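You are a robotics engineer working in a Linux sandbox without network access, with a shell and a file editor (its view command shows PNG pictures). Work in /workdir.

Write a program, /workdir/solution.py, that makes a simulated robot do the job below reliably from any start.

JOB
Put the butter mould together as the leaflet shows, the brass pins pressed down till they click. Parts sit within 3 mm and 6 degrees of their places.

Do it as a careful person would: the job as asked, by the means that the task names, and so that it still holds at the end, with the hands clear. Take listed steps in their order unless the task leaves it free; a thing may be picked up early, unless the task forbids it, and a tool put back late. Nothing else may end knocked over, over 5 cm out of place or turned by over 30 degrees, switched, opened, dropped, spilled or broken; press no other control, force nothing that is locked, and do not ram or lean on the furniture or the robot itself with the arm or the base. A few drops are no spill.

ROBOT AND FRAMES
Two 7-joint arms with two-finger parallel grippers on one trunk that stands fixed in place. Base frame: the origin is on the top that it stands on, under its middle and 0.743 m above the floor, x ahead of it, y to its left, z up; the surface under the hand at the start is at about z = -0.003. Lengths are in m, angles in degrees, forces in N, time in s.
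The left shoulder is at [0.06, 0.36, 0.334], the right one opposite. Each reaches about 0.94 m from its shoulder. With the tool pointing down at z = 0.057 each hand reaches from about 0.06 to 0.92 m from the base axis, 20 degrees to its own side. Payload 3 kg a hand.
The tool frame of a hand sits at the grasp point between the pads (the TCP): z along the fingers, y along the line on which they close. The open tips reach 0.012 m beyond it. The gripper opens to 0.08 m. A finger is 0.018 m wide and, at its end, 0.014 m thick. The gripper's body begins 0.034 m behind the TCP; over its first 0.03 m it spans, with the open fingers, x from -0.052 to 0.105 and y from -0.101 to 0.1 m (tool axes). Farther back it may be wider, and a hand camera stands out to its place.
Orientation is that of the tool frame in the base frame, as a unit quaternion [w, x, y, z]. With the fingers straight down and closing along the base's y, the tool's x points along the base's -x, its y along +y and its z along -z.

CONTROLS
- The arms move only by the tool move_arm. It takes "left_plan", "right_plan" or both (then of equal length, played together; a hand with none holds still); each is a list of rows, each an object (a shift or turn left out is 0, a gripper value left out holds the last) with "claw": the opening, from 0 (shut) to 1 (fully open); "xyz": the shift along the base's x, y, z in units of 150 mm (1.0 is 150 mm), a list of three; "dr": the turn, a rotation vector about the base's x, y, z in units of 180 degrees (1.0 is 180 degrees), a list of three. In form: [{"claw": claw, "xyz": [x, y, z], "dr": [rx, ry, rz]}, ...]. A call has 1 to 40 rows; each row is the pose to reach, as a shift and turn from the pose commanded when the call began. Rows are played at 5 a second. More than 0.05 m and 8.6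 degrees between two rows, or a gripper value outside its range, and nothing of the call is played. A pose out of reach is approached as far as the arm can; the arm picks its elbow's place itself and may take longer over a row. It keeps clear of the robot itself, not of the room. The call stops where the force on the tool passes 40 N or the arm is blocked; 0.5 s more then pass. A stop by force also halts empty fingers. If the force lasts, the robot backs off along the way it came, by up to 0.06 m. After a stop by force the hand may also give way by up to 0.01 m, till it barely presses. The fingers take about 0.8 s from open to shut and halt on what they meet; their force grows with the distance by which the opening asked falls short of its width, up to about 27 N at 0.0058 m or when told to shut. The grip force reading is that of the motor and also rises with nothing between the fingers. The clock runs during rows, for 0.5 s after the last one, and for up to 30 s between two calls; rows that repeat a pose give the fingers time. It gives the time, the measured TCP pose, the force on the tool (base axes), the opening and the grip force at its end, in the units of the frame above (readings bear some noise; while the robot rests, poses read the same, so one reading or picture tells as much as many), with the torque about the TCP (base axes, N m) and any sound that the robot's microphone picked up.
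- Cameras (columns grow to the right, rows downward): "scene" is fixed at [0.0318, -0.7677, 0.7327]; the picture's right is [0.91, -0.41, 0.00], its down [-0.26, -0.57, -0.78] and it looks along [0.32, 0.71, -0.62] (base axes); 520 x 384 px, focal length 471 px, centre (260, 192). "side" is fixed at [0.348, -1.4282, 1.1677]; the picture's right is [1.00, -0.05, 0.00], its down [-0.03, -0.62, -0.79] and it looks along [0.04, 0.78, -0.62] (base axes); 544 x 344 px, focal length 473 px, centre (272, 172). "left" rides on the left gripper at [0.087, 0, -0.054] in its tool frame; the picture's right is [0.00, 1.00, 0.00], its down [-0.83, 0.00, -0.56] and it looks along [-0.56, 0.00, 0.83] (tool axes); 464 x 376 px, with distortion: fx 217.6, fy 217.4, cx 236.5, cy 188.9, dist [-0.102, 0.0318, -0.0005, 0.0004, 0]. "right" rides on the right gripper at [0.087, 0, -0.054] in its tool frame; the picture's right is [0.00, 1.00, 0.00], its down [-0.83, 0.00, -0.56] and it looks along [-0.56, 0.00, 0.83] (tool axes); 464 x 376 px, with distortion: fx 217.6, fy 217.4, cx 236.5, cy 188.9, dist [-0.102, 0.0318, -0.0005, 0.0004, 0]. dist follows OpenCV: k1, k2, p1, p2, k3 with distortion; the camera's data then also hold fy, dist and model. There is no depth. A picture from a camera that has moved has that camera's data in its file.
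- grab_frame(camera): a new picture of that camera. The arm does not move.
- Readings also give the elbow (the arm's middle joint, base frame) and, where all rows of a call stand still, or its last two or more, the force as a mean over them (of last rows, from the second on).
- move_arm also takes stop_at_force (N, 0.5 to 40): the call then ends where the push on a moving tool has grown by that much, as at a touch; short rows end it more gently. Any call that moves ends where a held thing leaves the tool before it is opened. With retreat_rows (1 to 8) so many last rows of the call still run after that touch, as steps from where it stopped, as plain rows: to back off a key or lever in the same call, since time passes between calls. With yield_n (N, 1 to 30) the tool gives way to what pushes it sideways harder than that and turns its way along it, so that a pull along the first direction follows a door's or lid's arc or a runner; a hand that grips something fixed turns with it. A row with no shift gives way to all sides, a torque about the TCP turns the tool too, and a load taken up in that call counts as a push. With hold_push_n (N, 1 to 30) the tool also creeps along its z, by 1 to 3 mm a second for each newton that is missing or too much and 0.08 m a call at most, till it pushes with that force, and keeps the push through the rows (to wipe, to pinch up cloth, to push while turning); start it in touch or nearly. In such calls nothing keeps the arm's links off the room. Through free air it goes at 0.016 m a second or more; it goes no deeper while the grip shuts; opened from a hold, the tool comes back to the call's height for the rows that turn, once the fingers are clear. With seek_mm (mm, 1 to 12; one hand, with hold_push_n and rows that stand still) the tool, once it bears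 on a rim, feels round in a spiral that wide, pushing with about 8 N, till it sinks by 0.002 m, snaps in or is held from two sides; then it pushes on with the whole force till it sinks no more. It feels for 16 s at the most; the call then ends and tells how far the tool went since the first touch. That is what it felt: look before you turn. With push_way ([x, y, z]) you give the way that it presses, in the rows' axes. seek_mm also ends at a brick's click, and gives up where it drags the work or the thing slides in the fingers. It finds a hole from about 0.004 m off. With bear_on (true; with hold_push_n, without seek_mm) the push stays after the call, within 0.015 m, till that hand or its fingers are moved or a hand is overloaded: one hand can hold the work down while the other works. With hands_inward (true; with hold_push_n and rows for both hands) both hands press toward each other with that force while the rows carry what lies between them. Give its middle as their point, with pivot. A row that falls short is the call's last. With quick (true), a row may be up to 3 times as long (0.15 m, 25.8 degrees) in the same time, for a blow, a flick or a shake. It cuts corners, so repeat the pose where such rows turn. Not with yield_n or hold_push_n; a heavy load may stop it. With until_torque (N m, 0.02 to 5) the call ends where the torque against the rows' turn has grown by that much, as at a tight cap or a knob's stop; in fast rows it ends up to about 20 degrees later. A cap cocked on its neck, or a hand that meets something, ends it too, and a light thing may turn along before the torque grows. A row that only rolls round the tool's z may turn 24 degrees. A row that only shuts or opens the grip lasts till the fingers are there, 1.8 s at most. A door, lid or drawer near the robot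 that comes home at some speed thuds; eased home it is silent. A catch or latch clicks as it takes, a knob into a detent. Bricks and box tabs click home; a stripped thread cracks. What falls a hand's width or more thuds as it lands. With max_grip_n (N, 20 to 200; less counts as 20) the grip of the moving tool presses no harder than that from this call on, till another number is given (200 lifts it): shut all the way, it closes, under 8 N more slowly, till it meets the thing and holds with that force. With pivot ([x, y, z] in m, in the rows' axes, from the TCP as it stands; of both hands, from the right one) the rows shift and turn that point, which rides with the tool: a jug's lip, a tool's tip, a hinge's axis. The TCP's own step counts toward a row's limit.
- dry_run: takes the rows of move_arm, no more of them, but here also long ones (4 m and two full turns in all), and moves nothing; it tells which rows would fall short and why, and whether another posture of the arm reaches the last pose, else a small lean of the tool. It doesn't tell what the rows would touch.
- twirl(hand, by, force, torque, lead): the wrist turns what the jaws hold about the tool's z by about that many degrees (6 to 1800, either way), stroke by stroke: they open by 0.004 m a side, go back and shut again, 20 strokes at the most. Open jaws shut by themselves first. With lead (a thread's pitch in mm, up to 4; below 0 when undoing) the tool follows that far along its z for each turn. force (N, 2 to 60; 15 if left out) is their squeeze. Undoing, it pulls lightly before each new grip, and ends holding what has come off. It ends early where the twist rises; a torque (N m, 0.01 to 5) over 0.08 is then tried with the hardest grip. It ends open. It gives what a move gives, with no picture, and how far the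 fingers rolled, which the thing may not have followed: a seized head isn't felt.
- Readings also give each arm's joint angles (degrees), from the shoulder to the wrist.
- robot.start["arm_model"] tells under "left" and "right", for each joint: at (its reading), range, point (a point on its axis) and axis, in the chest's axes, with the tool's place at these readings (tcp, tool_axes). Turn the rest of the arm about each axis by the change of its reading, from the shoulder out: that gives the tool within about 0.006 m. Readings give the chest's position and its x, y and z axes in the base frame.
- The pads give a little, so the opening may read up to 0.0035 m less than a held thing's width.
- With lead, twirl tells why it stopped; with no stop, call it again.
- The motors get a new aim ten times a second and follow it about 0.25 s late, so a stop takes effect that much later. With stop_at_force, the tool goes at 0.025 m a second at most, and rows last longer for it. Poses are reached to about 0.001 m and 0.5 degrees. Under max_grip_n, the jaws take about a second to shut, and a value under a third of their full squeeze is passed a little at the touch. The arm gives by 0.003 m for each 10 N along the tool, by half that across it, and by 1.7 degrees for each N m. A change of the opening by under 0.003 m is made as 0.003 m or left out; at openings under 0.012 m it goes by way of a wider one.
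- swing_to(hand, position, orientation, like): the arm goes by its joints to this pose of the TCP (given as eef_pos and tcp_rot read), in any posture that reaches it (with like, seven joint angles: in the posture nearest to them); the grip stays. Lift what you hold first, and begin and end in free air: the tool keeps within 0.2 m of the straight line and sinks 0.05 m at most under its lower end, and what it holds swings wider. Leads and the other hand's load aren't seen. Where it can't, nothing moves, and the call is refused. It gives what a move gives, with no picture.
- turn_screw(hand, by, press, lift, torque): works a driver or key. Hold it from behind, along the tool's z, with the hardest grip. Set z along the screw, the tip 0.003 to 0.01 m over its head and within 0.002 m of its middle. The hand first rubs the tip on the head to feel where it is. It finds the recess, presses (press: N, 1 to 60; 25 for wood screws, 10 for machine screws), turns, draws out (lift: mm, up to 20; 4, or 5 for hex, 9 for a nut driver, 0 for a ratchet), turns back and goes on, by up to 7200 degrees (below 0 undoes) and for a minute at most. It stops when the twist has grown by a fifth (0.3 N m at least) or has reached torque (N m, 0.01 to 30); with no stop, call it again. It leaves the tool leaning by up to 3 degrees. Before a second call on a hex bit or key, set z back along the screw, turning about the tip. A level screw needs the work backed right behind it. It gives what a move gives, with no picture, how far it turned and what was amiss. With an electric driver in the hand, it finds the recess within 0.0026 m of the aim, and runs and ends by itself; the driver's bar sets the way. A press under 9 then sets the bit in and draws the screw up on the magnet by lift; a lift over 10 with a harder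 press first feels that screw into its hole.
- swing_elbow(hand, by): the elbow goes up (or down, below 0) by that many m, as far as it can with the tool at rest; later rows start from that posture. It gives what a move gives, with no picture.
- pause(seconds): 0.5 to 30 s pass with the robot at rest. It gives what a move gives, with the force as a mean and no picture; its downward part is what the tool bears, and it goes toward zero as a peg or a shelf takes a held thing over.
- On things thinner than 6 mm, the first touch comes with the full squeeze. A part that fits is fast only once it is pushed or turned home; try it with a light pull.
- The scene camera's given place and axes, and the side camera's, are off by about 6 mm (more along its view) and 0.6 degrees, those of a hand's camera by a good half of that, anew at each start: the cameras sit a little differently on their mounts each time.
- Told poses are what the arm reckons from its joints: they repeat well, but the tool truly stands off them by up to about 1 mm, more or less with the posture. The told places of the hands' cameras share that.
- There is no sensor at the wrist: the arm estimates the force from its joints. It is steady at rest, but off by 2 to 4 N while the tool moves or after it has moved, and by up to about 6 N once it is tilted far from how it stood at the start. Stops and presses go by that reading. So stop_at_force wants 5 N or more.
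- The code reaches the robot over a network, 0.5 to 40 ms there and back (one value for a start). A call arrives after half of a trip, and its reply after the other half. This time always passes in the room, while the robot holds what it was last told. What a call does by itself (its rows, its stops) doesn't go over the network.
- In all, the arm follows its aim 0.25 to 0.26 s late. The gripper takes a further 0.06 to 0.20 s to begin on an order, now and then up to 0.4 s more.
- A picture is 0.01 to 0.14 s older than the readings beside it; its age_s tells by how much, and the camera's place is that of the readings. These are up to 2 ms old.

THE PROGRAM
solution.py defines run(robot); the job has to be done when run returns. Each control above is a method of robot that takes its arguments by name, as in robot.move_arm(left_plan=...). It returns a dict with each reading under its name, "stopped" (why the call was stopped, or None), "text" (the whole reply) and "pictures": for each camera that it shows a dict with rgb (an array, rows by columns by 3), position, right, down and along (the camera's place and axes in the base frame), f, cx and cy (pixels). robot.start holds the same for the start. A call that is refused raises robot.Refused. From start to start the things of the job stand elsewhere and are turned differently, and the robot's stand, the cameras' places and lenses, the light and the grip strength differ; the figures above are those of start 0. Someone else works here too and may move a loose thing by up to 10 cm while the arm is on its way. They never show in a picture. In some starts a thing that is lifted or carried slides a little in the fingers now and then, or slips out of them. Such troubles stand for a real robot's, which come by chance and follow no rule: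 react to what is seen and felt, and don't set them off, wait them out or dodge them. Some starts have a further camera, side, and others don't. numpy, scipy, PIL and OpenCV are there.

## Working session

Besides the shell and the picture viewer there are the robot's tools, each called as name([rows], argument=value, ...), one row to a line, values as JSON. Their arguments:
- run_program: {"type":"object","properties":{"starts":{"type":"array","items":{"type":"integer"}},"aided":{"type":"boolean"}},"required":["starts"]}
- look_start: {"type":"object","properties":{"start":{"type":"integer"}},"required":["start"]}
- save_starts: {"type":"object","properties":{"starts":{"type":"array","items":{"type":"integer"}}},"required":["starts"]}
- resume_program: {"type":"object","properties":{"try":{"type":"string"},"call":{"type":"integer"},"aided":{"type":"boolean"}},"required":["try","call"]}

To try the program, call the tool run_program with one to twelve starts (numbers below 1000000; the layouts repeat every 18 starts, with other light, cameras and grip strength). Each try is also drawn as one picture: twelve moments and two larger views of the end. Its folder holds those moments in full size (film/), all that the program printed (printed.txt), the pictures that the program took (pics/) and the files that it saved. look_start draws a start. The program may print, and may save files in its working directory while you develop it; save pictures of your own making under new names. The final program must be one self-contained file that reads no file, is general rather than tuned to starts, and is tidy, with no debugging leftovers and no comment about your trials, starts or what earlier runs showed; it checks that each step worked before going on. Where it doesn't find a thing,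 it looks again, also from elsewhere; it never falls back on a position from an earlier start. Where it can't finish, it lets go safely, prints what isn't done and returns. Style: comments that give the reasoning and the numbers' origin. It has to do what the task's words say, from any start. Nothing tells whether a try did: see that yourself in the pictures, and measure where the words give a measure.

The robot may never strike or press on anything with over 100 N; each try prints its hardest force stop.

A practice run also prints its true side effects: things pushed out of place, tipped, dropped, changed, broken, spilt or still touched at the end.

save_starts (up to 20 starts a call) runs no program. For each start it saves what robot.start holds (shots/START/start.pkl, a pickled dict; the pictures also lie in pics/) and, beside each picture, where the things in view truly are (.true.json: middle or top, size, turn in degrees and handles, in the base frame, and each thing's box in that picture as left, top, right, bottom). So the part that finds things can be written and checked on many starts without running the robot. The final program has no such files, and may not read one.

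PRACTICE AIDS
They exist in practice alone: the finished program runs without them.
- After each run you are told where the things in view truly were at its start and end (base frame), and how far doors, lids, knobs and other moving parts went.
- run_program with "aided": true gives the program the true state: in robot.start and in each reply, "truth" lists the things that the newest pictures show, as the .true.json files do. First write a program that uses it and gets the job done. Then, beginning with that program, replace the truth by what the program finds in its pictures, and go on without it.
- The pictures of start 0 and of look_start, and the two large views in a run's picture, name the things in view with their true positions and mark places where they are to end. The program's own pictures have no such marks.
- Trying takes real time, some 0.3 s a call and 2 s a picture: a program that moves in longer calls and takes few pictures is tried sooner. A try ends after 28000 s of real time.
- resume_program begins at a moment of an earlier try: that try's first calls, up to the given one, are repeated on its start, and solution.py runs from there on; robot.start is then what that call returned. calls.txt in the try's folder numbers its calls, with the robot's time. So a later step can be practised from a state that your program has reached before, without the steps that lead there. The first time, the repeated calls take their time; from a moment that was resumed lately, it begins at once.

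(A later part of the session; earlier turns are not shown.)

```bash
cd /workdir && sed -n 1240,1640p solution.py
```

```text
            yield from q[np.argsort(norm(q - self.joints, axis=1) ** 2 + norm(q - goal, axis=1) ** 2)]

        # 2 cm of room if that can be had. An elbow next to a wall has less.
        for margin in np.minimum((0.02, 0.006), chain.room([self.joints, goal], on_tool, obstacles).min()) - MM:
            trees = [[[self.joints]], [[goal]]]
            for target, order in zip(targets(), itertools.cycle(BOTH)):
                first, second = trees[::order]
                tip = grow(first, target)[-1]
                if grow(second, tip)[-1] is tip:
                    way, legs = trees[0][-1] + trees[1][-1][-2::-1], []
                    while len(way) > 1:  # skip the corners that can be cut
                        skip = next((k for k in range(len(way) - 1, 1, -1) if free_part(way[0], way[k]) is way[k]), 1)
                        legs, way = legs + self.legs(way[0], way[skip]), way[skip:]
                    return legs
        raise self.failure(chain.forward(goal)[0], "has no free way")

    def legs(self, a, b):
        """A way cut into legs well inside swing_to's limits on straying and sinking, lest it choose another."""
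        path = self.chain.forward(np.linspace(a, b, 15))[:, :3, 3]
        if (norm(path - np.linspace(path[0], path[-1], 15), axis=1).max() < 0.15
                and path[:, 2].min() > path[[0, -1], 2].min() - 0.035):
            return [b]
        return self.legs(a, (a + b) / 2) + self.legs((a + b) / 2, b)


# ---------------------------------------------------------------------------
# The job
# ---------------------------------------------------------------------------

HOVER = 0.12  # straight moves begin this far over a grip or seat: more than a pin's length
SPARE = 0.016  # the fingers open this much wider than the part
TOUCH = 8  # N; twice the error of the force reading
CATCH = 0.006  # a pin meets its catch this far from home
PRESS = 31  # N; a push fit takes up to about 25, and the force reading may be off by 6
# Where to try a seat, in mm along and across the pads; the slots catch a part about 1 mm each way.
PECKS = [(0, 0), (0.3, 0), (-1.5, 0), (1.5, 0), (-3, 0), (3, 0), (0, -1.5), (0, 1.5)]
# A part that touches down within so many mm of home is in (6 if not listed). On its slot's
# rim the block or a side stops at least 3.5 mm short, a pin on its catch 6 and beside its hole 14.
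HOME = {BLOCK: 2.5, SIDE: 2.2, PIN: 10.5}
DETOUR = 5  # setting a part down to grip it anew costs as much as the most awkward direct grasp
# In the table's frame: its top, the walls' beams 2 cm behind it and 8 cm to its left, and the bench to its right.
ROOM = boxes_around([cuboid(3000, 3000, (-100, 0)), cuboid((435, 900), 3000, (0, 2000)),
                     cuboid(3000, (765, 1200), (0, 2000)), cuboid((-100, 900), (-2000, -830), (0, 350))])

# One carry: who takes which part how, and where on which support it goes; postures are those at HOVER.
Carry = namedtuple("Carry", "cost arm part grasp width start support spot end")
# The part stays in its slot and serves to drag what it sits in to the spot.
Drag = namedtuple("Drag", "cost arm part grasp width start spot")
# The shut fingertips, set on the part or behind it, slide it by the shift.
Nudge = namedtuple("Nudge", "cost arm part tool start shift on_top")


def is_at(part, seat):
    """The job allows 3 mm and 6 degrees; a little of that is left for the error of measuring."""
    return any(not differs(seat @ E, part.local, 2.5 * MM, 5) for E in equal_turns(part.shape))


class Job:
    def __init__(self, robot):
        self.robot, readings = robot, dict(robot.start)
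        self.arms = self.left, self.right = [Arm(robot, hand, readings) for hand in ("left", "right")]
        self.feet = joined([STAND] + [arm.chain.foot for arm in self.arms])
        self.collars = joined([arm.chain.collar for arm in self.arms])
        self.scene = Scene()
        self.room = None  # boxes in the table's frame, once that is found
        self.base = None
        self.doubtful = {}  # things that have to be looked for before going on, and where
        self.origins = {}  # for each part that was taken: the parent, pose and freedom that it had
        self.seated = []
        self.confirmed = set()  # things that a search has found, and that have not been touched since
        self.unpressed = set()  # pins that stand on their catch
        self.chance = np.random.default_rng(0)

    # -- getting about ------------------------------------------------------

    def other(self, arm):
        return self.left if arm is self.right else self.right

    def load(self, arm):
        return next((thing for thing in self.scene.things if thing.parent is arm), None)

    def on_tool(self, arm):
        part = self.load(arm)
        return joined([hand_boxes(arm.opening)] + ([moved(part.local, part.shape.boxes)] if part else []))

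    def obstacles(self, arm, other_links=None, without=None):
        """All that the arm could hit. Of the other arm, which can make way, maybe only the first links."""
        # The robot's own guard keeps a hand about 1 cm off the other arm and over 3 cm off the feet.
        groups = [STAND, grown(some(self.other(arm).boxes, 0, other_links), 0.01)]
        groups += [grown(each.chain.foot, 0.035) for each in self.arms]
        groups += [grown(some(self.other(arm).boxes, 0, 1), 0.025)]  # its shoulder, however that is turned
        groups += [thing.boxes for thing in self.scene.things if thing.parent is not arm and thing is not without]
        return joined(groups + ([moved(self.scene.table.T, self.room)] if self.room else []))

    def rate(self, arm, targets, obstacles):
        """Postures for these tool poses, and their costs; 4 cm of room are wanted."""
        q, cost = arm.chain.best(targets)
        possible = np.isfinite(cost)
        room = arm.chain.room(q[possible], self.on_tool(arm), obstacles)
        cost[possible] += np.where(room > 0, 150 * np.maximum(0.04 - room, 0), np.inf)
        cost[possible] += abs(q[possible] - arm.joints).max(1) / 4
        return np.nan_to_num(q), cost + arm.aversion(targets)

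    def swing(self, arm, goal):
        arm.swing(goal, self.on_tool(arm), self.obstacles(arm))

    def park(self, arm, keep_clear):
        """Hold the hand away from the table's middle and the other arm, the shoulder turned off these boxes.

        An empty hand goes high. A load stays low and over the table, where a fall would do no harm.
        """
        other, outward, loaded = self.other(arm), np.sign(arm.chain.shoulder[1]), bool(self.load(arm))
        places = np.array(list(itertools.product(range(-70, 161, 10), (0.3, 0.38, 0.46, 0.54, 0.62),
                                                 (0.24, 0.3) if loaded else (0.45, 0.55, 0.65, 0.75))))
        targets = np.array([arm.out(*place * (outward, 1, 1)) @ DOWN for place in places])
        q, cost = self.rate(arm, targets, joined([self.obstacles(arm), grown(keep_clear, 0.025)]))
        on_table = apply(inv(self.scene.table.T), targets[:, :3, 3])[:, :2]
        cost += 15 * np.maximum(0.5 - norm(on_table, axis=1), 0)
        cost += 15 * np.maximum(0.85 - norm(targets[:, :2, 3] - other.chain.shoulder[:2], axis=1), 0)
        cost += 100 * loaded * np.maximum(abs(on_table) - TABLE / 2 + 0.17, 0).sum(1)
        cost += abs(q[:, 0]) / 2 + 8 * np.maximum(places[:, 1] - 0.46, 0)
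        shoulders = some(arm.chain.boxes(q, self.on_tool(arm)), 1, 5)
        cost -= 300 * clearance(shoulders, joined([keep_clear, other.boxes]), 0.04)
        if np.isinf(cost.min()):
            raise Setback(f"the {arm.hand} arm cannot make way")
        self.swing(arm, q[cost.argmin()])
        arm.parked = True

    def make_way(self, arm, goal):
        """Get the other arm out of the way of this posture, and of going down from there."""
        other, (T, size) = self.other(arm), arm.chain.boxes(goal, self.on_tool(arm))
        wanted = joined([Boxes(raised(T[0], -depth), size) for depth in (0, HOVER)])

        def gap():
            return clearance(moved(pose()[None], some(other.boxes, 1)), wanted)[0]

        if not other.parked or gap() < 0.03:
            with suppress(Setback):
                self.park(other, wanted)
        if gap() < 0.008:
            raise arm.failure(arm.chain.forward(goal)[0], "has the other one in its way")

    def travel(self, arm, goal):
        self.make_way(arm, goal)
        self.swing(arm, goal)

    # -- looking ------------------------------------------------------------

    def picture(self, arm):
        arm.readings.update(self.robot.pause(seconds=0.5))  # pictures lag the readings, so come to rest first
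        picture = self.robot.grab_frame(camera=arm.hand)["pictures"][arm.hand]
        return View(picture, arm.mount, joined([self.feet, self.left.boxes, self.right.boxes]))

    def look_at(self, point, distance, arms, slant=0, heading=None):
        """A picture of the point by the best placed of the arms; the heading counts from its bearing."""
        penalty = abs(STANCES[:, 1] - slant) / 15 + 4 * (STANCES[:, 2] - 1)
        if heading is not None:
            penalty += abs((STANCES[:, 0] - heading + 180) % 360 - 180) / 30
        options = []
        for arm in arms:
            q, cost = self.rate(arm, arm.stances(point, distance), self.obstacles(arm, 1))
            options += zip(cost + penalty, q, itertools.repeat(arm))
        cost, q, arm = min(options, key=lambda option: option[0])
        if np.isfinite(cost):
            with suppress(Setback):  # the callers make do with fewer pictures
                self.travel(arm, q)
                return [self.picture(arm)]
        return []

    def look_across(self, arm):
        """A picture of the arm's load by the other hand, as nearly as may be along the line that the fingers close on.

        It shows what their own camera hardly can: how the part has pivoted between them.
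        """
        other, part = self.other(arm), self.load(arm)
        point = apply(part.T, part.shape.middle / 2)
        targets = other.stances(point, 0.2)
        q, cost = self.rate(other, targets, self.obstacles(other))
        cost += 8 * (1 - abs((targets @ CAMERA)[:, :3, 2] @ arm.T[:3, 1])) + 4 * (STANCES[:, 2] - 1)
        sights = moved(other.stances(point, 0) @ CAMERA, capsule((0, 0, 0), (0, 0, -0.2), 5 * MM))
        cost[clearance(sights, arm.boxes) < 0] += 8
        views = []
        if np.isfinite(cost.min()):
            with suppress(Setback):
                self.swing(other, q[cost.argmin()])
                views.append(self.picture(other))
            self.make_way(arm, arm.joints)
        return views

    def overview(self, heading=None):
        """Four pictures along the table; from 0.42 m each shows about 0.8 x 0.5 m."""
        stations = ((self.right, -0.45), (self.right, -0.1), (self.left, 0.4), (self.left, 0.1))
        views = []
        for arm, y in stations:
            point = apply(self.scene.table.T, (0, y, 0))
            views += self.look_at(point, 0.42, [arm], 0, heading) or self.look_at(point, 0.42, self.arms, 0, heading)
        return views

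    def survey(self, attempt):
        """Find the table and all things, and calibrate the cameras on them."""
        scene, right = self.scene, self.right
        for arm in self.arms:
            arm.move(raised(arm.T, max(0.42 - arm.T[2, 3], 0)))  # well above the leaflet
        views = [self.picture(arm) for arm in self.arms]
        # Till the walls are known only the right arm swings, drawn in over the table.
        bearing = np.clip(right.bearing(right.T[:3, 3]), -40, 40)
        for heading in np.array([90, 35, -30]) + 10 * attempt:
            target = right.out(bearing, 0.36, 0.45) @ turn("z", heading - bearing) @ turn("y", 10) @ DOWN
            q, cost = self.rate(right, target[None], self.obstacles(right))
            if np.isfinite(cost[0]):
                self.swing(right, q[0])
                views.append(self.picture(right))
        scene.things = []
        views = scene.find_table(views)
        centre = scene.table.T[:3, 3]

        def discover(shape, freedom, enough):
            thing = Thing(shape, scene.table, pose(), freedom)
            scene.things += [thing] + [Thing(part, thing, slot, SLOTTED) for part, slot in RACKS.get(shape, ())]
            match = scene.find(thing, views, centre, TABLE[1] / 2)
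            if match < enough:
                raise Setback(f"the {shape.name} was not found")
            thing.freedom = LYING
            return thing

        # Till the things are known, keep above the tallest of them, the leaflet.
        self.room = joined([ROOM, boxes_around([cuboid(*TABLE / MM, (0, 270))])])
        views = scene.find_table(views + self.overview(None if attempt == 0 else 120 * attempt))
        leaflet = discover(LEAFLET, LYING + play((0, 0, 2), 0), 0.1)  # its top does not show against the wall
        self.room = joined([ROOM, boxes_around([cuboid(*TABLE / MM, (0, 115))])])  # the next tallest are the pins
        self.base = discover(BASE, LYING + play((0, 0, 10), 0), SEEN)
        for arm, heading in itertools.product(self.arms, (-70, 70)):
            views += self.look_at(self.base.middle, 0.27, [arm], 24, heading)
        unknowns = [scene.table, self.left.mount, self.right.mount]
        scene.adjust(views, unknowns + [self.base], (12, 8, 5, 3, 2))
        if scene.match([self.base], views)[0] < SURE:
            raise Setback("the pictures do not agree on the base")
        scene.adjust(views, [leaflet], (12, 8, 5, 3))
        for shape in (LONG_DRAINER, SHORT_DRAINER, PRESSER, BLOCK, YOKE, YOKE):
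            discover(shape, LYING, SEEN)
        scene.adjust(views, unknowns + scene.things[1:], (5, 3, 2, 2))
        scene.find(leaflet, views, centre, TABLE[1] / 2)  # surer now that all else is accounted for
        for thing in scene.things[1:]:
            scene.check_grooves(thing, views[-8:])  # the pictures that were aimed
            if thing.parent is scene.table and scene.match(scene.group(thing), views)[0] < SEEN:
                self.doubt(thing)  # it may have been moved between the pictures
        self.room = ROOM

    def observe(self, arm, wanted):
        """Take a picture; measure the arm's load and the wanted thing, and notice what was moved."""
        scene, view, part = self.scene, self.picture(arm), self.load(arm)
        if part:
            self.check_grip(arm)
            scene.follow(part, [view])
        found = wanted is scene.table or scene.track(wanted, view)
        for thing in scene.things:
            if thing.parent is scene.table and thing is not wanted and thing.shape is not LEAFLET:
                match, count = scene.match(scene.group(thing), [view])
                if count > 50 and match < 0.3:
                    scene.track(thing, view)
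        if not found and wanted not in self.confirmed:  # one poor picture does not outweigh a search
            raise self.doubt(wanted, Setback(f"the {wanted.shape.name} is not where it was"))
        return view

    def doubt(self, thing, setback=None):
        self.doubtful[thing] = thing.middle
        return setback

    def unseat(self, part):
        """Strike a part off as not done, and with it a pin that has not clicked: that may have pushed it aside."""
        for pin in self.unpressed - {part}:
            self.seated.remove(pin)
            self.doubt(pin)
        self.seated.remove(part)
        self.unpressed.clear()

    def seek(self, thing, centre, last_round=False):
        """Look for a thing from up to six sides; if it is not there, all over the table, and closely again."""
        scene, views, before = self.scene, [], (thing.parent, thing.rest, thing.freedom)
        arms = [arm for arm in self.arms if not self.load(arm)]
        # From above, a side with one end on its slot's rim looks right; it takes low pictures from all round.
        strict = thing.shape is SIDE and thing in self.seated
        for headings, enough in (((-30, 90), GOOD), ((150, 30, -90, -150), SEEN)):
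            for heading in headings:  # the angles vary, so that a second search sees more than the first
                views += self.look_at(centre, 0.26, arms, 48 if strict else 24, heading + self.chance.uniform(-15, 15))
            if len(views) < 2 + strict:
                continue
            thing.put(*before)
            scene.adjust(views, [other for other in scene.things if other.parent is scene.table], (4, 2))
            scene.adjust(views, [other for other in scene.things if other.parent not in self.arms], (2, 2))
            stays = scene.match([thing], views)[0]
            fitted = (thing.parent, thing.local, thing.freedom)
            match = scene.locate(thing, views, centre, 0.3) if stays < GOOD or strict else 0
            if match < max(stays + 0.08, enough):
                thing.put(*fitted)
            elif thing in self.seated and (thing.parent is not self.base or not is_at(thing, before[1])):
                self.unseat(thing)
            if max(stays, match - 0.1 * (len(views) < 3)) > enough:
                for other in scene.things:  # what has it knocked over?
                    match, count = scene.match([other], views)
                    if match < 0.3 and count > 40 * len(views) and other.shape not in (PIN, LEAFLET):
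                        self.doubt(other)
                return
        if not last_round:
            scene.locate(thing, views + self.overview(), scene.table.T[:3, 3], TABLE[1] / 2)
            centre = thing.middle
            thing.put(*before)
            return self.seek(thing, centre, True)
        if thing not in self.seated:
            raise Setback(f"the {thing.shape.name} was not found")
        print(f"Felt, but not confirmed by sight: the seat of a {thing.shape.name}.")

    # -- planning -----------------------------------------------------------

    def reach(self, arm, part, T, tools, widths):
        """For the part at T, the cost of each grasp (infinite if not possible) and its posture at HOVER."""
        around, itself = self.obstacles(arm, 1, part), moved(T, part.shape.boxes)
        obstacles, targets = joined([around, itself]), T @ tools
        ways = np.stack([backed(targets, distance) for distance in (0, HOVER / 2, HOVER)], 1)
        costs, postures = np.full(len(tools), np.inf), np.zeros((len(tools), 7))
        from_above = (targets[:, 2, 2] < 0.1) & (abs(targets[:, 2, 1]) < 0.8)
        for width in np.unique(widths.round(4)):
            hand = hand_boxes(min(width + SPARE, 0.08) if width else 0)
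            index = np.flatnonzero(from_above & (widths.round(4) == width))
            index = index[clearance(moved(targets[index], hand), obstacles, MM) > 0]
            index = index[clearance(moved(targets[index], hand_boxes(width - 2 * MM)), around, MM) > 0]
            if not len(index):
                continue
            q, cost = arm.chain.inverse(ways[index].reshape(-1, 4, 4))
            q, cost = q.reshape(len(index), 3, -1, 7), cost.reshape(len(index), 3, -1).max(1)
            for _ in range(4):  # the cheapest postures in turn, till one has room
                rows = np.flatnonzero(np.isfinite(cost.min(1)) & np.isinf(costs[index]))
                best = cost[rows].argmin(1)
                room = arm.chain.room(q[rows, :, best].reshape(-1, 7), hand, obstacles).reshape(-1, 3)
                cramped = 50 * np.maximum(0.04 - room[:, 2], 0)  # up there, only the robot and the walls are near
                costs[index[rows]] = np.where(room.min(1) > 0, cost[rows, best] + cramped, np.inf)
                postures[index[rows]], cost[rows, best] = q[rows, 2, best], np.inf
        # A hand that leans by over 30 degrees sees ever less of what is under it, and nothing with its camera below.
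        lean, blind = np.maximum(targets[:, 2, 2] + 0.87, 0), (targets @ CAMERA)[:, 2, 2] > -0.2
        return costs + 4 * lean + 3 * blind + arm.aversion(targets), postures

    def surroundings(self, thing):
        return joined([other.boxes for other in self.scene.things if not other.rides_on(thing)] + [self.feet])

    def free_places(self, part):
        """Places on the table in front of the robot and 9 cm clear of all things, the handiest first."""
        places = np.array([pose((x, y, 0)) for x in np.arange(-0.3, 0.31, 0.03) for y in np.arange(-0.57, 0.58, 0.03)])
        T = self.scene.table.T @ places
        around = joined([self.surroundings(part), self.collars])
        clear = clearance(moved(T, boxes_around([cuboid(0, 0, (0, 10))], 0.09)), around) > 0
        # An arm is at its best about 0.5 m from its shoulder, and of little use 0.22 m nearer or farther.
        off = np.array([norm(T[:, :2, 3] - arm.chain.shoulder[:2], axis=1) - 0.5 for arm in self.arms])
        good = clear & (T[:, 0, 3] > 0.15) & (abs(off).min(0) < 0.22)
        return places[good][norm(off, axis=0)[good].argsort()]

    def plan(self, parts, seats):
        """The cheapest carry of one of the parts to a seat, or to a spot from where that is easy.

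        Where no hand has room at a part or at a seat, it is a shift of the part, its drainer or the mould.
        """
        shape, table = parts[0].shape, self.scene.table
        tools, widths, costs, plain = grasps(shape)
        if parts[0].parent in self.arms:  # only the grasp that it has will do for this carry
            part, arm = parts[0], parts[0].parent
            tools, widths, costs = np.r_[tools, [inv(part.local)]], np.r_[widths, arm.opening], np.r_[costs, 0]
            plain = np.r_[plain, False]
            takes = {(arm, part): (np.r_[np.full(len(costs) - 1, np.inf), 0], np.zeros((len(costs), 7)))}
        else:
            takes = {(arm, part): self.reach(arm, part, part.T, tools, widths) for arm in self.arms for part in parts}
            for part in parts:
                if all(np.isinf(takes[arm, part][0].min()) for arm in self.arms):
                    if part.parent is not table and part.T[2, 2] > 0.9:
                        return self.plan_drag(part.parent, part.rest, shape)
                    if all(np.isinf(take.min()) for take, _ in takes.values()):
                        return self.plan_nudge(part)

        def puts(support, spot):
            T, usable = support.T @ spot, widths
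            if shape is PIN and support is self.base:  # it goes in as far as its catch, held by its head
                T, usable = raised(T, CATCH), np.where(widths > 0.012, widths, np.nan)
            return {arm: self.reach(arm, parts[0], T, tools, usable) for arm in self.arms}

        def carries(support, spot, put, extra):
            for (arm, part), (take, starts) in takes.items():
                total = costs + take + put[arm][0] + extra
                k = total.argmin()
                yield Carry(total[k], arm, part, tools[k], widths[k], starts[k], support, spot, put[arm][1][k])

        options, seating = [], {arm: np.full(len(costs), np.inf if seats else 0) for arm in self.arms}
        for seat in seats:
            ways = [(seat @ E, puts(self.base, seat @ E)) for E in equal_turns(shape)]
            barred = clearance(moved(self.base.T @ seat[None], shape.boxes), self.collars)[0] < 0
            if len(takes) > 1 and (barred or np.isinf([put[arm][0] for _, put in ways for arm in self.arms]).all()):
                return self.plan_drag(self.base, seat, shape)
            for spot, put in ways:
                options += carries(self.base, spot, put, 0)
                seating = {arm: np.minimum(seating[arm], put[arm][0]) for arm in self.arms}
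        upright = all(part.T[2, 2] > 0.9 for part in parts) and shape is not PIN
        rests = [rest @ E for rest in resting_poses(shape)[:1 if upright else None]
                 for E in equal_turns(shape)[:1 if shape is PIN or abs(rest[2, 2]) > 0.9 else None]]
        useful = plain | np.isfinite([take for take, _ in takes.values()] + list(seating.values())).any(0)
```

```bash
cd /workdir && sed -n 1640,2044p solution.py
```

```text
        useful = plain | np.isfinite([take for take, _ in takes.values()] + list(seating.values())).any(0)
        widths, places, stops = np.where(useful, widths, np.nan), self.free_places(parts[0]), []
        for count in range(5):
            cheap = DETOUR + 2 + count * (0 if upright else DETOUR)  # a further place would hardly beat this
            if not len(places) or any(option.cost < cheap for option in options):
                break
            spots = [places[0] @ turn("z", yaw) @ rest for rest in rests for yaw in range(0, 360, 60)]
            stops += [(spot, puts(table, spot)) for spot in spots]
            places = places[norm(places - places[0], axis=(1, 2)) > 0.12]
            onward = seating  # for each arm and grasp, the least cost from there to a seat
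            for _ in range(3):  # turning a part over can take that many stops
                extras = [DETOUR + min((costs + put[arm][0] + onward[arm]).min() for arm in self.arms)
                          for _, put in stops]
                for (_, put), extra in zip(stops, extras):
                    onward = {arm: np.minimum(onward[arm], put[arm][0] + extra) for arm in self.arms}
            for (spot, put), extra in zip(stops, extras):
                options += carries(table, spot, put, extra)
        if any(np.isfinite(option.cost) for option in options):
            return min(options, key=lambda option: option.cost)
        if parts[0].parent is table:
            return self.plan_nudge(parts[0])
        raise Setback(f"no way was found to bring the {shape.name} to its seat")

    def plan_drag(self, support, slot, shape):
        """A drag of a drainer or the mould, by a part that sits in it, that makes room for a hand at the slot.

        It stays within 4 cm and 24 degrees of where it was found: the job allows 5 cm and 30.
        """
        table = self.scene.table
        handles = [t for t in self.scene.group(support) if t.shape in (BLOCK, SIDE, END, PIN) and t.T[2, 2] > 0.995]
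        shifts = [np.zeros(3)] + [turn("z", a)[:3, 0] * r for a in range(0, 360, 20) for r in (0.02, 0.04)]
        drags = [pose(shift) @ turn("z", a) for shift in shifts for a in range(-24, 25, 12)]
        untried = [drag for drag in drags if all(differs(drag, done, 0.01, 6) for done in support.drags)]
        spots = support.local @ inv(support.drags[-1]) @ untried
        others = self.surroundings(support)
        gaps = clearance(moved(table.T @ np.r_[spots, [support.local]], support.shape.boxes), others)
        spots = spots[gaps[:-1] >= min(6 * MM, gaps[-1])]
        spots = spots[clearance(moved(table.T @ spots @ slot, shape.boxes), self.collars) > 4 * MM]
        tools, widths, costs, _ = grasps(shape)
        upright = (costs == 0) & (tools[:, 2, 2] < -0.9)
        width = widths[upright].min()
        hands = [moved(table.T @ spots @ slot @ tool, hand_boxes(width + SPARE))
                 for tool in tools[upright & (widths < width + MM)]]
        room = np.max([clearance(hand, joined([others, moved(table.T, ROOM)]), 0.2) for hand in hands], 0)
        room += 10 * clearance(moved(table.T @ spots, support.shape.boxes), self.collars).clip(max=0)  # its other slots
        for spot in spots[np.argsort(-room)[:12]]:
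            options, before = [], (support.rest, support.offset)
            for part, arm in itertools.product(handles, self.arms):
                tools, widths, costs, _ = grasps(part.shape)
                take, starts = self.reach(arm, part, part.T, tools, widths)
                support.put(table, spot, LYING)
                put, ends = self.reach(arm, part, part.T, tools, widths)
                support.rest, support.offset = before
                total = costs + take + put + 20 * part.shape.is_round  # a pin cannot steer
                total[abs(starts - ends).max(1) > 1] = np.inf  # no change of posture under way
                k = total.argmin()
                options.append(Drag(total[k], arm, part, tools[k], widths[k], starts[k], spot))
            if any(np.isfinite(option.cost) for option in options):
                return min(options, key=lambda option: option.cost)
        raise Setback(f"there is no room for a hand at the {support.shape.name}")

    def plan_nudge(self, part):
        """A slide of a loose part by 2 to 8 cm (farther, it may stray): to where it can be gripped, or towards room."""
        free = KDTree((self.scene.table.T @ self.free_places(part))[:, :3, 3] - part.middle)
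        others, (tools, widths, costs, _), ways = self.surroundings(part), grasps(part.shape), []
        for angle in range(0, 360, 15):
            shifts = np.outer(np.arange(9) * 0.01, turn("z", angle)[:3, 0])
            gaps = clearance(moved(np.array([pose(shift) for shift in shifts]), part.boxes), others)
            count = np.sum(np.minimum.accumulate(gaps) > min(gaps[0], 0) - 3 * MM)
            if count > 2:
                k = 2 + (gaps + norm(shifts, axis=1) / 4)[2:count].argmax()
                takes = [costs + self.reach(arm, part, pose(shifts[k]) @ part.T, tools, widths)[0] for arm in self.arms]
                ways.append((min(np.min(takes), 8) + 30 * (free.query(shifts[k])[0] - gaps[k]), angle, shifts[k]))
        tips, costs = touches(0, 14, 27, 40, 55)
        fingers, steps, options = some(hand_boxes(0), 0, 6), np.arange(0, 0.12, 0.002), []
        for worth, _, shift in sorted(ways):
            if any(option.cost < worth + 3 for option in options):
                break
            for on_top, back in ((True, np.array([0, 0, 1])), (False, -unit(shift))):
                # Each way of holding the hand, backed off from the part's middle till it is just clear of it.
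                tools = np.array([pose(part.middle + back * step) for step in steps]) @ tips[:, None]
                clear = clearance(moved(tools.reshape(-1, 4, 4), fingers), part.boxes, 0.01).reshape(len(tips), -1) > MM
                tools = inv(part.T) @ tools[np.arange(len(tips)), clear.argmax(1)]
                # Under the tips, a round part would roll, and one that lies on something would drag that along.
                extra = worth + (8 * (part.shape.is_round or part.parent is not self.scene.table) if on_top else 2)
                for arm in self.arms:
                    (first, starts), (last, ends) = (self.reach(arm, part, T, tools, 0 * costs)
                                                     for T in (part.T, pose(shift) @ part.T))
                    total = np.where(abs(starts - ends).max(1) < 1, costs + first + last + extra, np.inf)
                    k = total.argmin()
                    options.append(Nudge(total[k], arm, part, part.T @ tools[k], starts[k], shift, on_top))
        if all(np.isinf(option.cost) for option in options):
            raise Setback(f"no hand can get at the {part.shape.name}")
        return min(options, key=lambda option: option.cost)

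    # -- handling -----------------------------------------------------------

    def check_grip(self, arm):
        """Notice that the load has left the fingers: no part is thinner than 7 mm."""
        part = self.load(arm)
        if part and arm.opening < 0.005:
            self.doubtful[part] = np.r_[part.middle[:2], 0.04]  # about half the mould's height
            self.confirmed.clear()
            part.put(*self.origins[part])  # it may well have fallen back there
            raise Setback(f"the {part.shape.name} slipped out of the fingers")

    def grip(self, carry):
        arm, part, scene = carry.arm, carry.part, self.scene
        ground, planned = part if part.parent is scene.table else part.parent, part.T
        self.travel(arm, carry.start)
        opening = min(carry.width + SPARE, 0.08)
        arm.set_opening(opening)
        for height in (0.05, 0.03):  # at 0.03 the fingertips are still over the part
            view = self.observe(arm, ground)
            if part is not ground:
                scene.adjust([view], [ground, part], (4, 3, 2))
            scene.check_grooves(part, [view])
            match, count = scene.match([part], [view])
            if match < (0.4 if part.shape is PIN else GOOD) and count > 25 and part not in self.confirmed:
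                raise self.doubt(part, Setback(f"the {part.shape.name} does not seem to lie as it did"))
            if match < 0.25 and count > 30:
                raise self.doubt(part, arm.failure(part.T @ carry.grasp, f"does not see the {part.shape.name}"))
            target = part.T @ carry.grasp
            if (differs(planned, part.T, 0.012, 8)
                    or clearance(moved(target[None], hand_boxes(opening)), self.obstacles(arm, 0)) < -4 * MM):
                raise Setback(f"things near the {part.shape.name} have been moved")
            arm.rehearse(target)
            arm.move(backed(target, height), 0.015)
        arm.move(target, 0.005, stop_at_force=TOUCH)
        if differs(arm.T, target, 3 * MM, 3):
            raise self.doubt(part, arm.failure(target, f"met something on the way to the {part.shape.name}"))
        arm.set_opening(0)
        if abs(arm.opening - carry.width) > 0.0045:  # the pads give by up to 3.5 mm
            arm.set_opening(opening)
            raise self.doubt(part, arm.failure(target, f"missed the {part.shape.name}"))

    def ungrip(self, arm):
        """Open and rise; where a yoke's leg is over a finger, draw the fingers out first."""
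        arm.set_opening(arm.opening + SPARE)
        rising = moved(np.array([backed(arm.T, height) for height in (0.015, 0.03, 0.05)]), hand_boxes(arm.opening))
        if clearance(rising, self.obstacles(arm, 0)).min() < -3 * MM:
            arm.move(arm.T @ pose((0, 0, -0.045)), 0.005, stop_at_force=2 * TOUCH)
        arm.move(backed(arm.T, 0.06), 0.01)

    def drag(self, carry):
        """Slide what the part sits in over the table to the spot."""
        arm, support, table = carry.arm, carry.part.parent, self.scene.table
        self.grip(carry)
        hold, home = inv(support.T) @ arm.T, support.local @ inv(support.drags[-1])
        target = table.T @ carry.spot @ hold
        arm.move(raised(target, (arm.T - target)[2, 3]), 0.002, stop_at_force=2 * TOUCH)
        support.put(table, inv(table.T) @ arm.T @ inv(hold), LYING)
        support.drags.append(inv(home) @ support.local)
        self.ungrip(arm)
        self.observe(arm, support)
        support.drags[-1] = inv(home) @ support.local  # it has some play on the part

    def nudge(self, nudge):
        arm = nudge.arm
        self.travel(arm, nudge.start)
        arm.rehearse(nudge.tool)
        arm.set_opening(0)
        arm.move(raised(nudge.tool, -0.01 * nudge.on_top), 0.004, stop_at_force=TOUCH)
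        how = {"hold_push_n": TOUCH, "push_way": [0, 0, -1]} if nudge.on_top else {"stop_at_force": TOUCH}
        arm.move(pose(nudge.shift) @ arm.T, 0.004, **how)
        arm.failures.append(nudge.tool)  # should the part have stayed, another way is tried
        self.doubtful[nudge.part] = nudge.part.middle + nudge.shift

    def take(self, carry):
        arm, part = carry.arm, carry.part
        self.grip(carry)
        # The pads centre the part as planned; along them it stays as the hand has met it.
        error = to_vector(inv(arm.T) @ part.T @ carry.grasp) * (1, 0, 1, 0, 1, 0)
        self.origins[part] = (part.parent, part.local, part.freedom)
        arm.hold = from_vector(error) @ inv(carry.grasp)
        part.put(arm, arm.hold, HELD)
        shifts = np.array([pose(turn("z", a)[:3, 0] * r * MM) for r in range(0, 50, 4) for a in range(0, 360, 20)])
        gaps = clearance(moved(shifts, part.boxes), self.collars)
        if gaps[0] < 0:  # it lies under a foot's collar: out of there by the shortest free way
            free = (gaps > 4 * MM) & (clearance(moved(shifts, part.boxes), self.surroundings(part)) > 0)
            arm.move(raised(shifts[free.argmax()] @ arm.T, 3 * MM), 0.004, stop_at_force=2 * TOUCH)
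        arm.move(backed(arm.T, 0.03), 0.005)  # gently out of its slot
        arm.move(backed(arm.T, HOVER - 0.03), 0.015)
        self.check_grip(arm)

    def aim(self, arm, view, again):
        """Settle how the load hangs over the mould, by a second picture if one will not do, and check the mould."""
        scene, part, views = self.scene, self.load(arm), [view]
        # From above, a chamfer can feign that the part has sunk; then one on its slot's rim would pass as home.
        sunk = abs(apply(arm.T @ (arm.hold - part.local), part.shape.middle)[2]) > 2 * MM
        if again or sunk or arm.T[2, 2] > -0.7 or scene.match([part], views)[0] < GOOD:
            views += self.look_across(arm)
            self.check_grip(arm)
            scene.adjust(views, [self.base] + views[1:], (4, 3, 2))
            scene.follow(part, views)
        self.inspect(views)

    def lead_in(self, part, spot):
        """Poses, in the seat's frame, that a part passes on its way home. The last is 4 mm too deep."""
        if part.shape is SIDE:
            # One end first: that end, 8 mm lower than the other, dips in with 2 mm
            # to spare and slides up to the slot's end, which lines up the other.
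            return [place_mm(x, 0, 6.3) @ turn("y", 2.7) for x in (-2, 0.8)] + [place_mm(0.6, 0, -4)]
        if part.shape is PIN:
            # Through the yoke's hole, where that is; then the pin draws the loose yoke over the base's hole.
            holes = [(inv(spot) @ yoke.local)[:2, 3] / MM for yoke in self.seated if yoke.shape is YOKE]
            return [place_mm(*min(holes, key=norm), z) for z in (90, 62)] + [place_mm(0, 0, z) for z in (30, -4)]
        return [place_mm(0, 0, -4)]

    def put(self, carry):
        """Lower the load into its spot till it touches. If that is too early, lift, look and aim again."""
        arm, part, support, spot = carry.arm, carry.part, carry.support, carry.spot
        planned, seating = support.T, support is self.base
        self.travel(arm, carry.end)

        def over(height, lead=pose()):
            T = raised(support.T @ spot @ lead @ inv(part.local), height)
            return pose(np.cross(T[:3, 1], (0, 0, along * MM)) + T[:3, 1] * across * MM) @ T

        heights = np.arange(0.006, HOVER, 0.002)
        rising = moved(np.array([raised(support.T @ spot, h) for h in heights]), part.shape.boxes)
        entry = heights[np.argmax(clearance(rising, self.obstacles(arm, 0)) > 5 * MM)]
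        for attempt, (along, across) in enumerate(PECKS[:1] + PECKS):
            view = self.observe(arm, support)
            if differs(planned, support.T, 0.012, 5):
                raise Setback("the mould has been moved")
            if attempt and seating:
                self.aim(arm, view, attempt > 1)
            arm.rehearse(over(-4 * MM))
            arm.move(over(entry), 0.005, stop_at_force=2 * TOUCH)
            if attempt == 0:
                continue  # the deciding picture is the one from just above the spot
            arm.clicked = False
            self.confirmed.clear()
            for target in [over(0, lead) for lead in self.lead_in(part, spot)] if seating else [over(-4 * MM)]:
                arm.move(target, 0.002, stop_at_force=TOUCH)
                if arm.readings["stopped"] and part.shape is PIN:
                    break
            self.check_grip(arm)
            short = (arm.T - over(0))[2, 3]
            if short < (HOME.get(part.shape, 6) if seating else 10) * MM:
                part.put(support, spot, SLOTTED if seating else LYING)
                return self.ungrip(arm)
            arm.move(raised(arm.T, entry - short), 0.01)
        raise arm.failure(arm.T, f"did not get the {part.shape.name} into its place")

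    def press(self, pin):
        """Press the pin down with the shut fingertips, harder step by step, till it clicks."""
        tips, costs = touches(0, 14, 27)
        tools = raised(tips, PIN.corners[:, 2].max())
        options = []
        for arm in self.arms:
            cost, q = self.reach(arm, pin, pin.T, raised(tools, CATCH), np.zeros(len(tools)))
            options += zip(cost + costs + abs(q - arm.joints).max(1), tools, q, itertools.repeat(arm))
        cost, tool, q, arm = min(options, key=lambda option: option[0])
        if np.isinf(cost):
            raise Setback("no hand has room to press the pin")
        self.travel(arm, q)
        self.inspect([self.observe(arm, self.base)])
        home = pin.T @ tool
        arm.rehearse(raised(home, -6 * MM))  # under the full push the arm's aim lies that low
        arm.set_opening(0)
        arm.move(raised(home, CATCH + 0.008), 0.015)
        arm.clicked, unloaded = False, arm.force
        arm.move(raised(home, -2 * MM), 0.002, stop_at_force=TOUCH)
        for _ in range(14):
            if arm.clicked or norm(arm.force - unloaded) > PRESS:
                break
            arm.move(raised(arm.T, -1.5 * MM), MM)
        proud = (arm.T - home)[2, 3]
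        arm.move(raised(arm.T, 0.05), 0.01)
        arm.set_opening(0.05)
        if not arm.clicked and abs(proud) > CATCH / 2:
            if not 0 < proud < HOME[PIN] * MM:  # it is not in the base's hole after all
                self.unseat(pin)
                self.doubt(pin)
            raise arm.failure(home, "did not make the pin click")
        self.unpressed.remove(pin)

    def inspect(self, views, newest=None):
        """Doubt each part of the mould that could be out of place and does not show in it.

        Those are the newest, a side till a yoke holds it, and the yokes, which can slide along the sides.
        """
        yoked = any(part.shape is YOKE for part in self.seated)
        for part in self.seated:
            loose = part is newest or part.shape is YOKE or (part.shape is SIDE and not yoked)
            if loose and part not in self.confirmed:
                self.scene.adjust(views, [part], (5, 3, 2) if part.shape is YOKE else (2, 2))
                match, count = self.scene.match([part], views)
                if match < SEEN and (count > 30 * len(views) or part is newest):
                    self.doubt(part)
        if self.doubtful and not newest:
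            raise Setback("a part of the mould seems to have moved")

    def rise(self):
        """Bring the hands straight up out of the work."""
        for arm in self.arms:
            missing = self.scene.table.T[2, 3] + 0.2 - arm.T[2, 3]
            if missing > 0.01:
                arm.move(raised(arm.T, min(missing, HOVER)), 0.02)

    def advance(self):
        """Clear up one doubt, or make one press, carry or shift towards the first step that is not done."""
        if self.doubtful:
            thing, centre = next(iter(self.doubtful.items()))
            self.seek(thing, centre)
            self.confirmed.add(thing)
            return self.doubtful.pop(thing)
        if self.unpressed:
            return self.press(*self.unpressed)
        shape, seats = self.missing()[0]
        for arm in self.arms:
            if self.load(arm) and self.load(arm).shape is not shape:  # an earlier step has come undone
                return self.let_go(arm)
        parts = [t for t in self.scene.things if t.shape is shape and t not in self.seated]
        begun = [part for part in parts if part in self.origins]
        carry = self.plan([part for part in begun if part.parent in self.arms] or begun or parts, seats)
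        arm, part = carry.arm, carry.part
        if isinstance(carry, Drag):
            return self.drag(carry)
        if isinstance(carry, Nudge):
            return self.nudge(carry)
        if not self.load(arm):
            self.take(carry)
        self.put(carry)
        if carry.support is self.base:
            self.seated.append(part)
            if shape is not PIN:
                self.inspect([self.observe(arm, self.base)], part)
            elif not arm.clicked:
                self.unpressed.add(part)

    def persist(self, tries, step, *arguments):
        """Do a step, beginning it anew after a setback. The last try's setback is passed on."""
        for left in reversed(range(tries)):
            try:
                return step(*arguments)
            except (Setback, self.robot.Refused) as setback:
                reason = setback
            try:
                for arm in self.arms:
                    self.check_grip(arm)
            except Setback as slip:
                reason = slip
            if not left:
                raise reason
            print(f"Setback: {reason}.")
            self.rise()

    def missing(self):
        """The leaflet's steps that are still to do, each with its empty seats."""
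        steps = [(shape, [seat for seat in seats if not any(
            part.shape is shape and norm((part.rest - seat)[:3, 3]) < 0.01 for part in self.seated)])
            for shape, seats in STEPS]
        return [step for step in steps if step[1]]

    def assemble(self):
        for _ in range(70):  # ten parts, and room for detours and repairs
            if self.doubtful or self.unpressed or self.missing():
                self.persist(6, self.advance)
                self.rise()

    def let_go(self, arm):
        """Set a load down on a free spot, or else on whatever is under it."""
        with suppress(Setback, self.robot.Refused):
            self.put(self.plan([self.load(arm)], []))
        if self.load(arm):
            arm.move(raised(arm.T, -arm.T[2, 3]), 0.005, stop_at_force=TOUCH)
            self.load(arm).hand_to(self.scene.table, LYING)
            self.ungrip(arm)
        self.rise()

    def finish(self):
        """Empty the hands and take them away from the mould."""
        for arm in self.arms:
            if self.load(arm):
                self.let_go(arm)
        self.rise()
        for arm in self.arms:
            with suppress(Setback):
                if not arm.parked:
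                    self.park(arm, self.base.boxes)


def run(robot):
    job = Job(robot)
    for attempt in range(4):
        try:
            job.survey(attempt)
            break
        except (Setback, robot.Refused) as setback:
            print(f"Setback: {setback}.")
    else:
        print("Not done: nothing was put together, since not all things were found.")
        return
    try:
        job.assemble()
    except (Setback, robot.Refused) as setback:
        print(f"Giving up: {setback}.")
    finally:
        job.finish()
    left = [f"placing the {shape.name}" for shape, _ in job.missing()] + ["pressing a pin home" for _ in job.unpressed]
    left += [f"checking the {thing.shape.name}" for thing in job.doubtful if thing in job.seated]
    print(f"Not done: {', '.join(left)}." if left else "The butter mould is put together.")
```

```bash
cd /workdir && cat build.sh && tail -c 200 src/c_vision.py | cat -A | tail -4 && head -5 src/d_arm.py | cat -A && head -5 src/e_job.py | cat -A
```

```text
#!/bin/bash
# build.sh dev [extra python] | final
cd /workdir/src
if [ "$1" = final ]; then cat a_geom.py b_shapes.py c_vision.py d_arm.py e_job.py | grep -v '#DEV$' > ../solution.py
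else (cat a_geom.py b_shapes.py c_vision.py d_arm.py e_job.py z_rec.py; echo "SURVEY_ONLY=False"; echo "$2") > ../solution.py; fi
python -m py_compile ../solution.py && wc -l ../solution.py
                    match, offset = slid$
        part.offset = offset$
        note('held', len(views), part, match)  #DEV$
        return match$
# ---------------------------------------------------------------------------$
# The arms$
# ---------------------------------------------------------------------------$
$
CAMERA = pose((0.087, 0, -0.054)) @ turn("y", -34)  # a hand camera in its tool frame, looking along z$
# ---------------------------------------------------------------------------$
# The job$
# ---------------------------------------------------------------------------$
$
HOVER = 0.12  # straight moves begin this far over a grip or seat: more than a pin's length$
```

```bash
cd /workdir && printf '\n\n' >> src/c_vision.py && ./build.sh final && python - <<'E'
import re
s=open('solution.py').read().split('\n')
for i,l in enumerate(s):
    if l.startswith('# -----') and not s[i-1].startswith('#'):
        print(i+1, repr(s[i-3][-20:]), repr(s[i-2]), repr(s[i-1]))
print([i for i in range(2,len(s)) if s[i]==s[i-1]==s[i-2]==''])
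print([i for i,l in enumerate(s) if l!=l.rstrip()])
E
(python -m pyflakes solution.py || true) 2>&1 | head; cp -r src src_v10; cp solution.py solution_final_v1.py
```

```text
2046 ../solution.py
34 'n and plans anew."""' '' ''
151 '    return least' '' ''
325 '    return found' '' ''
923 '        return match' '' ''
1267 'legs((a + b) / 2, b)' '' ''
[]
[]
python3.13: No module named pyflakes
```

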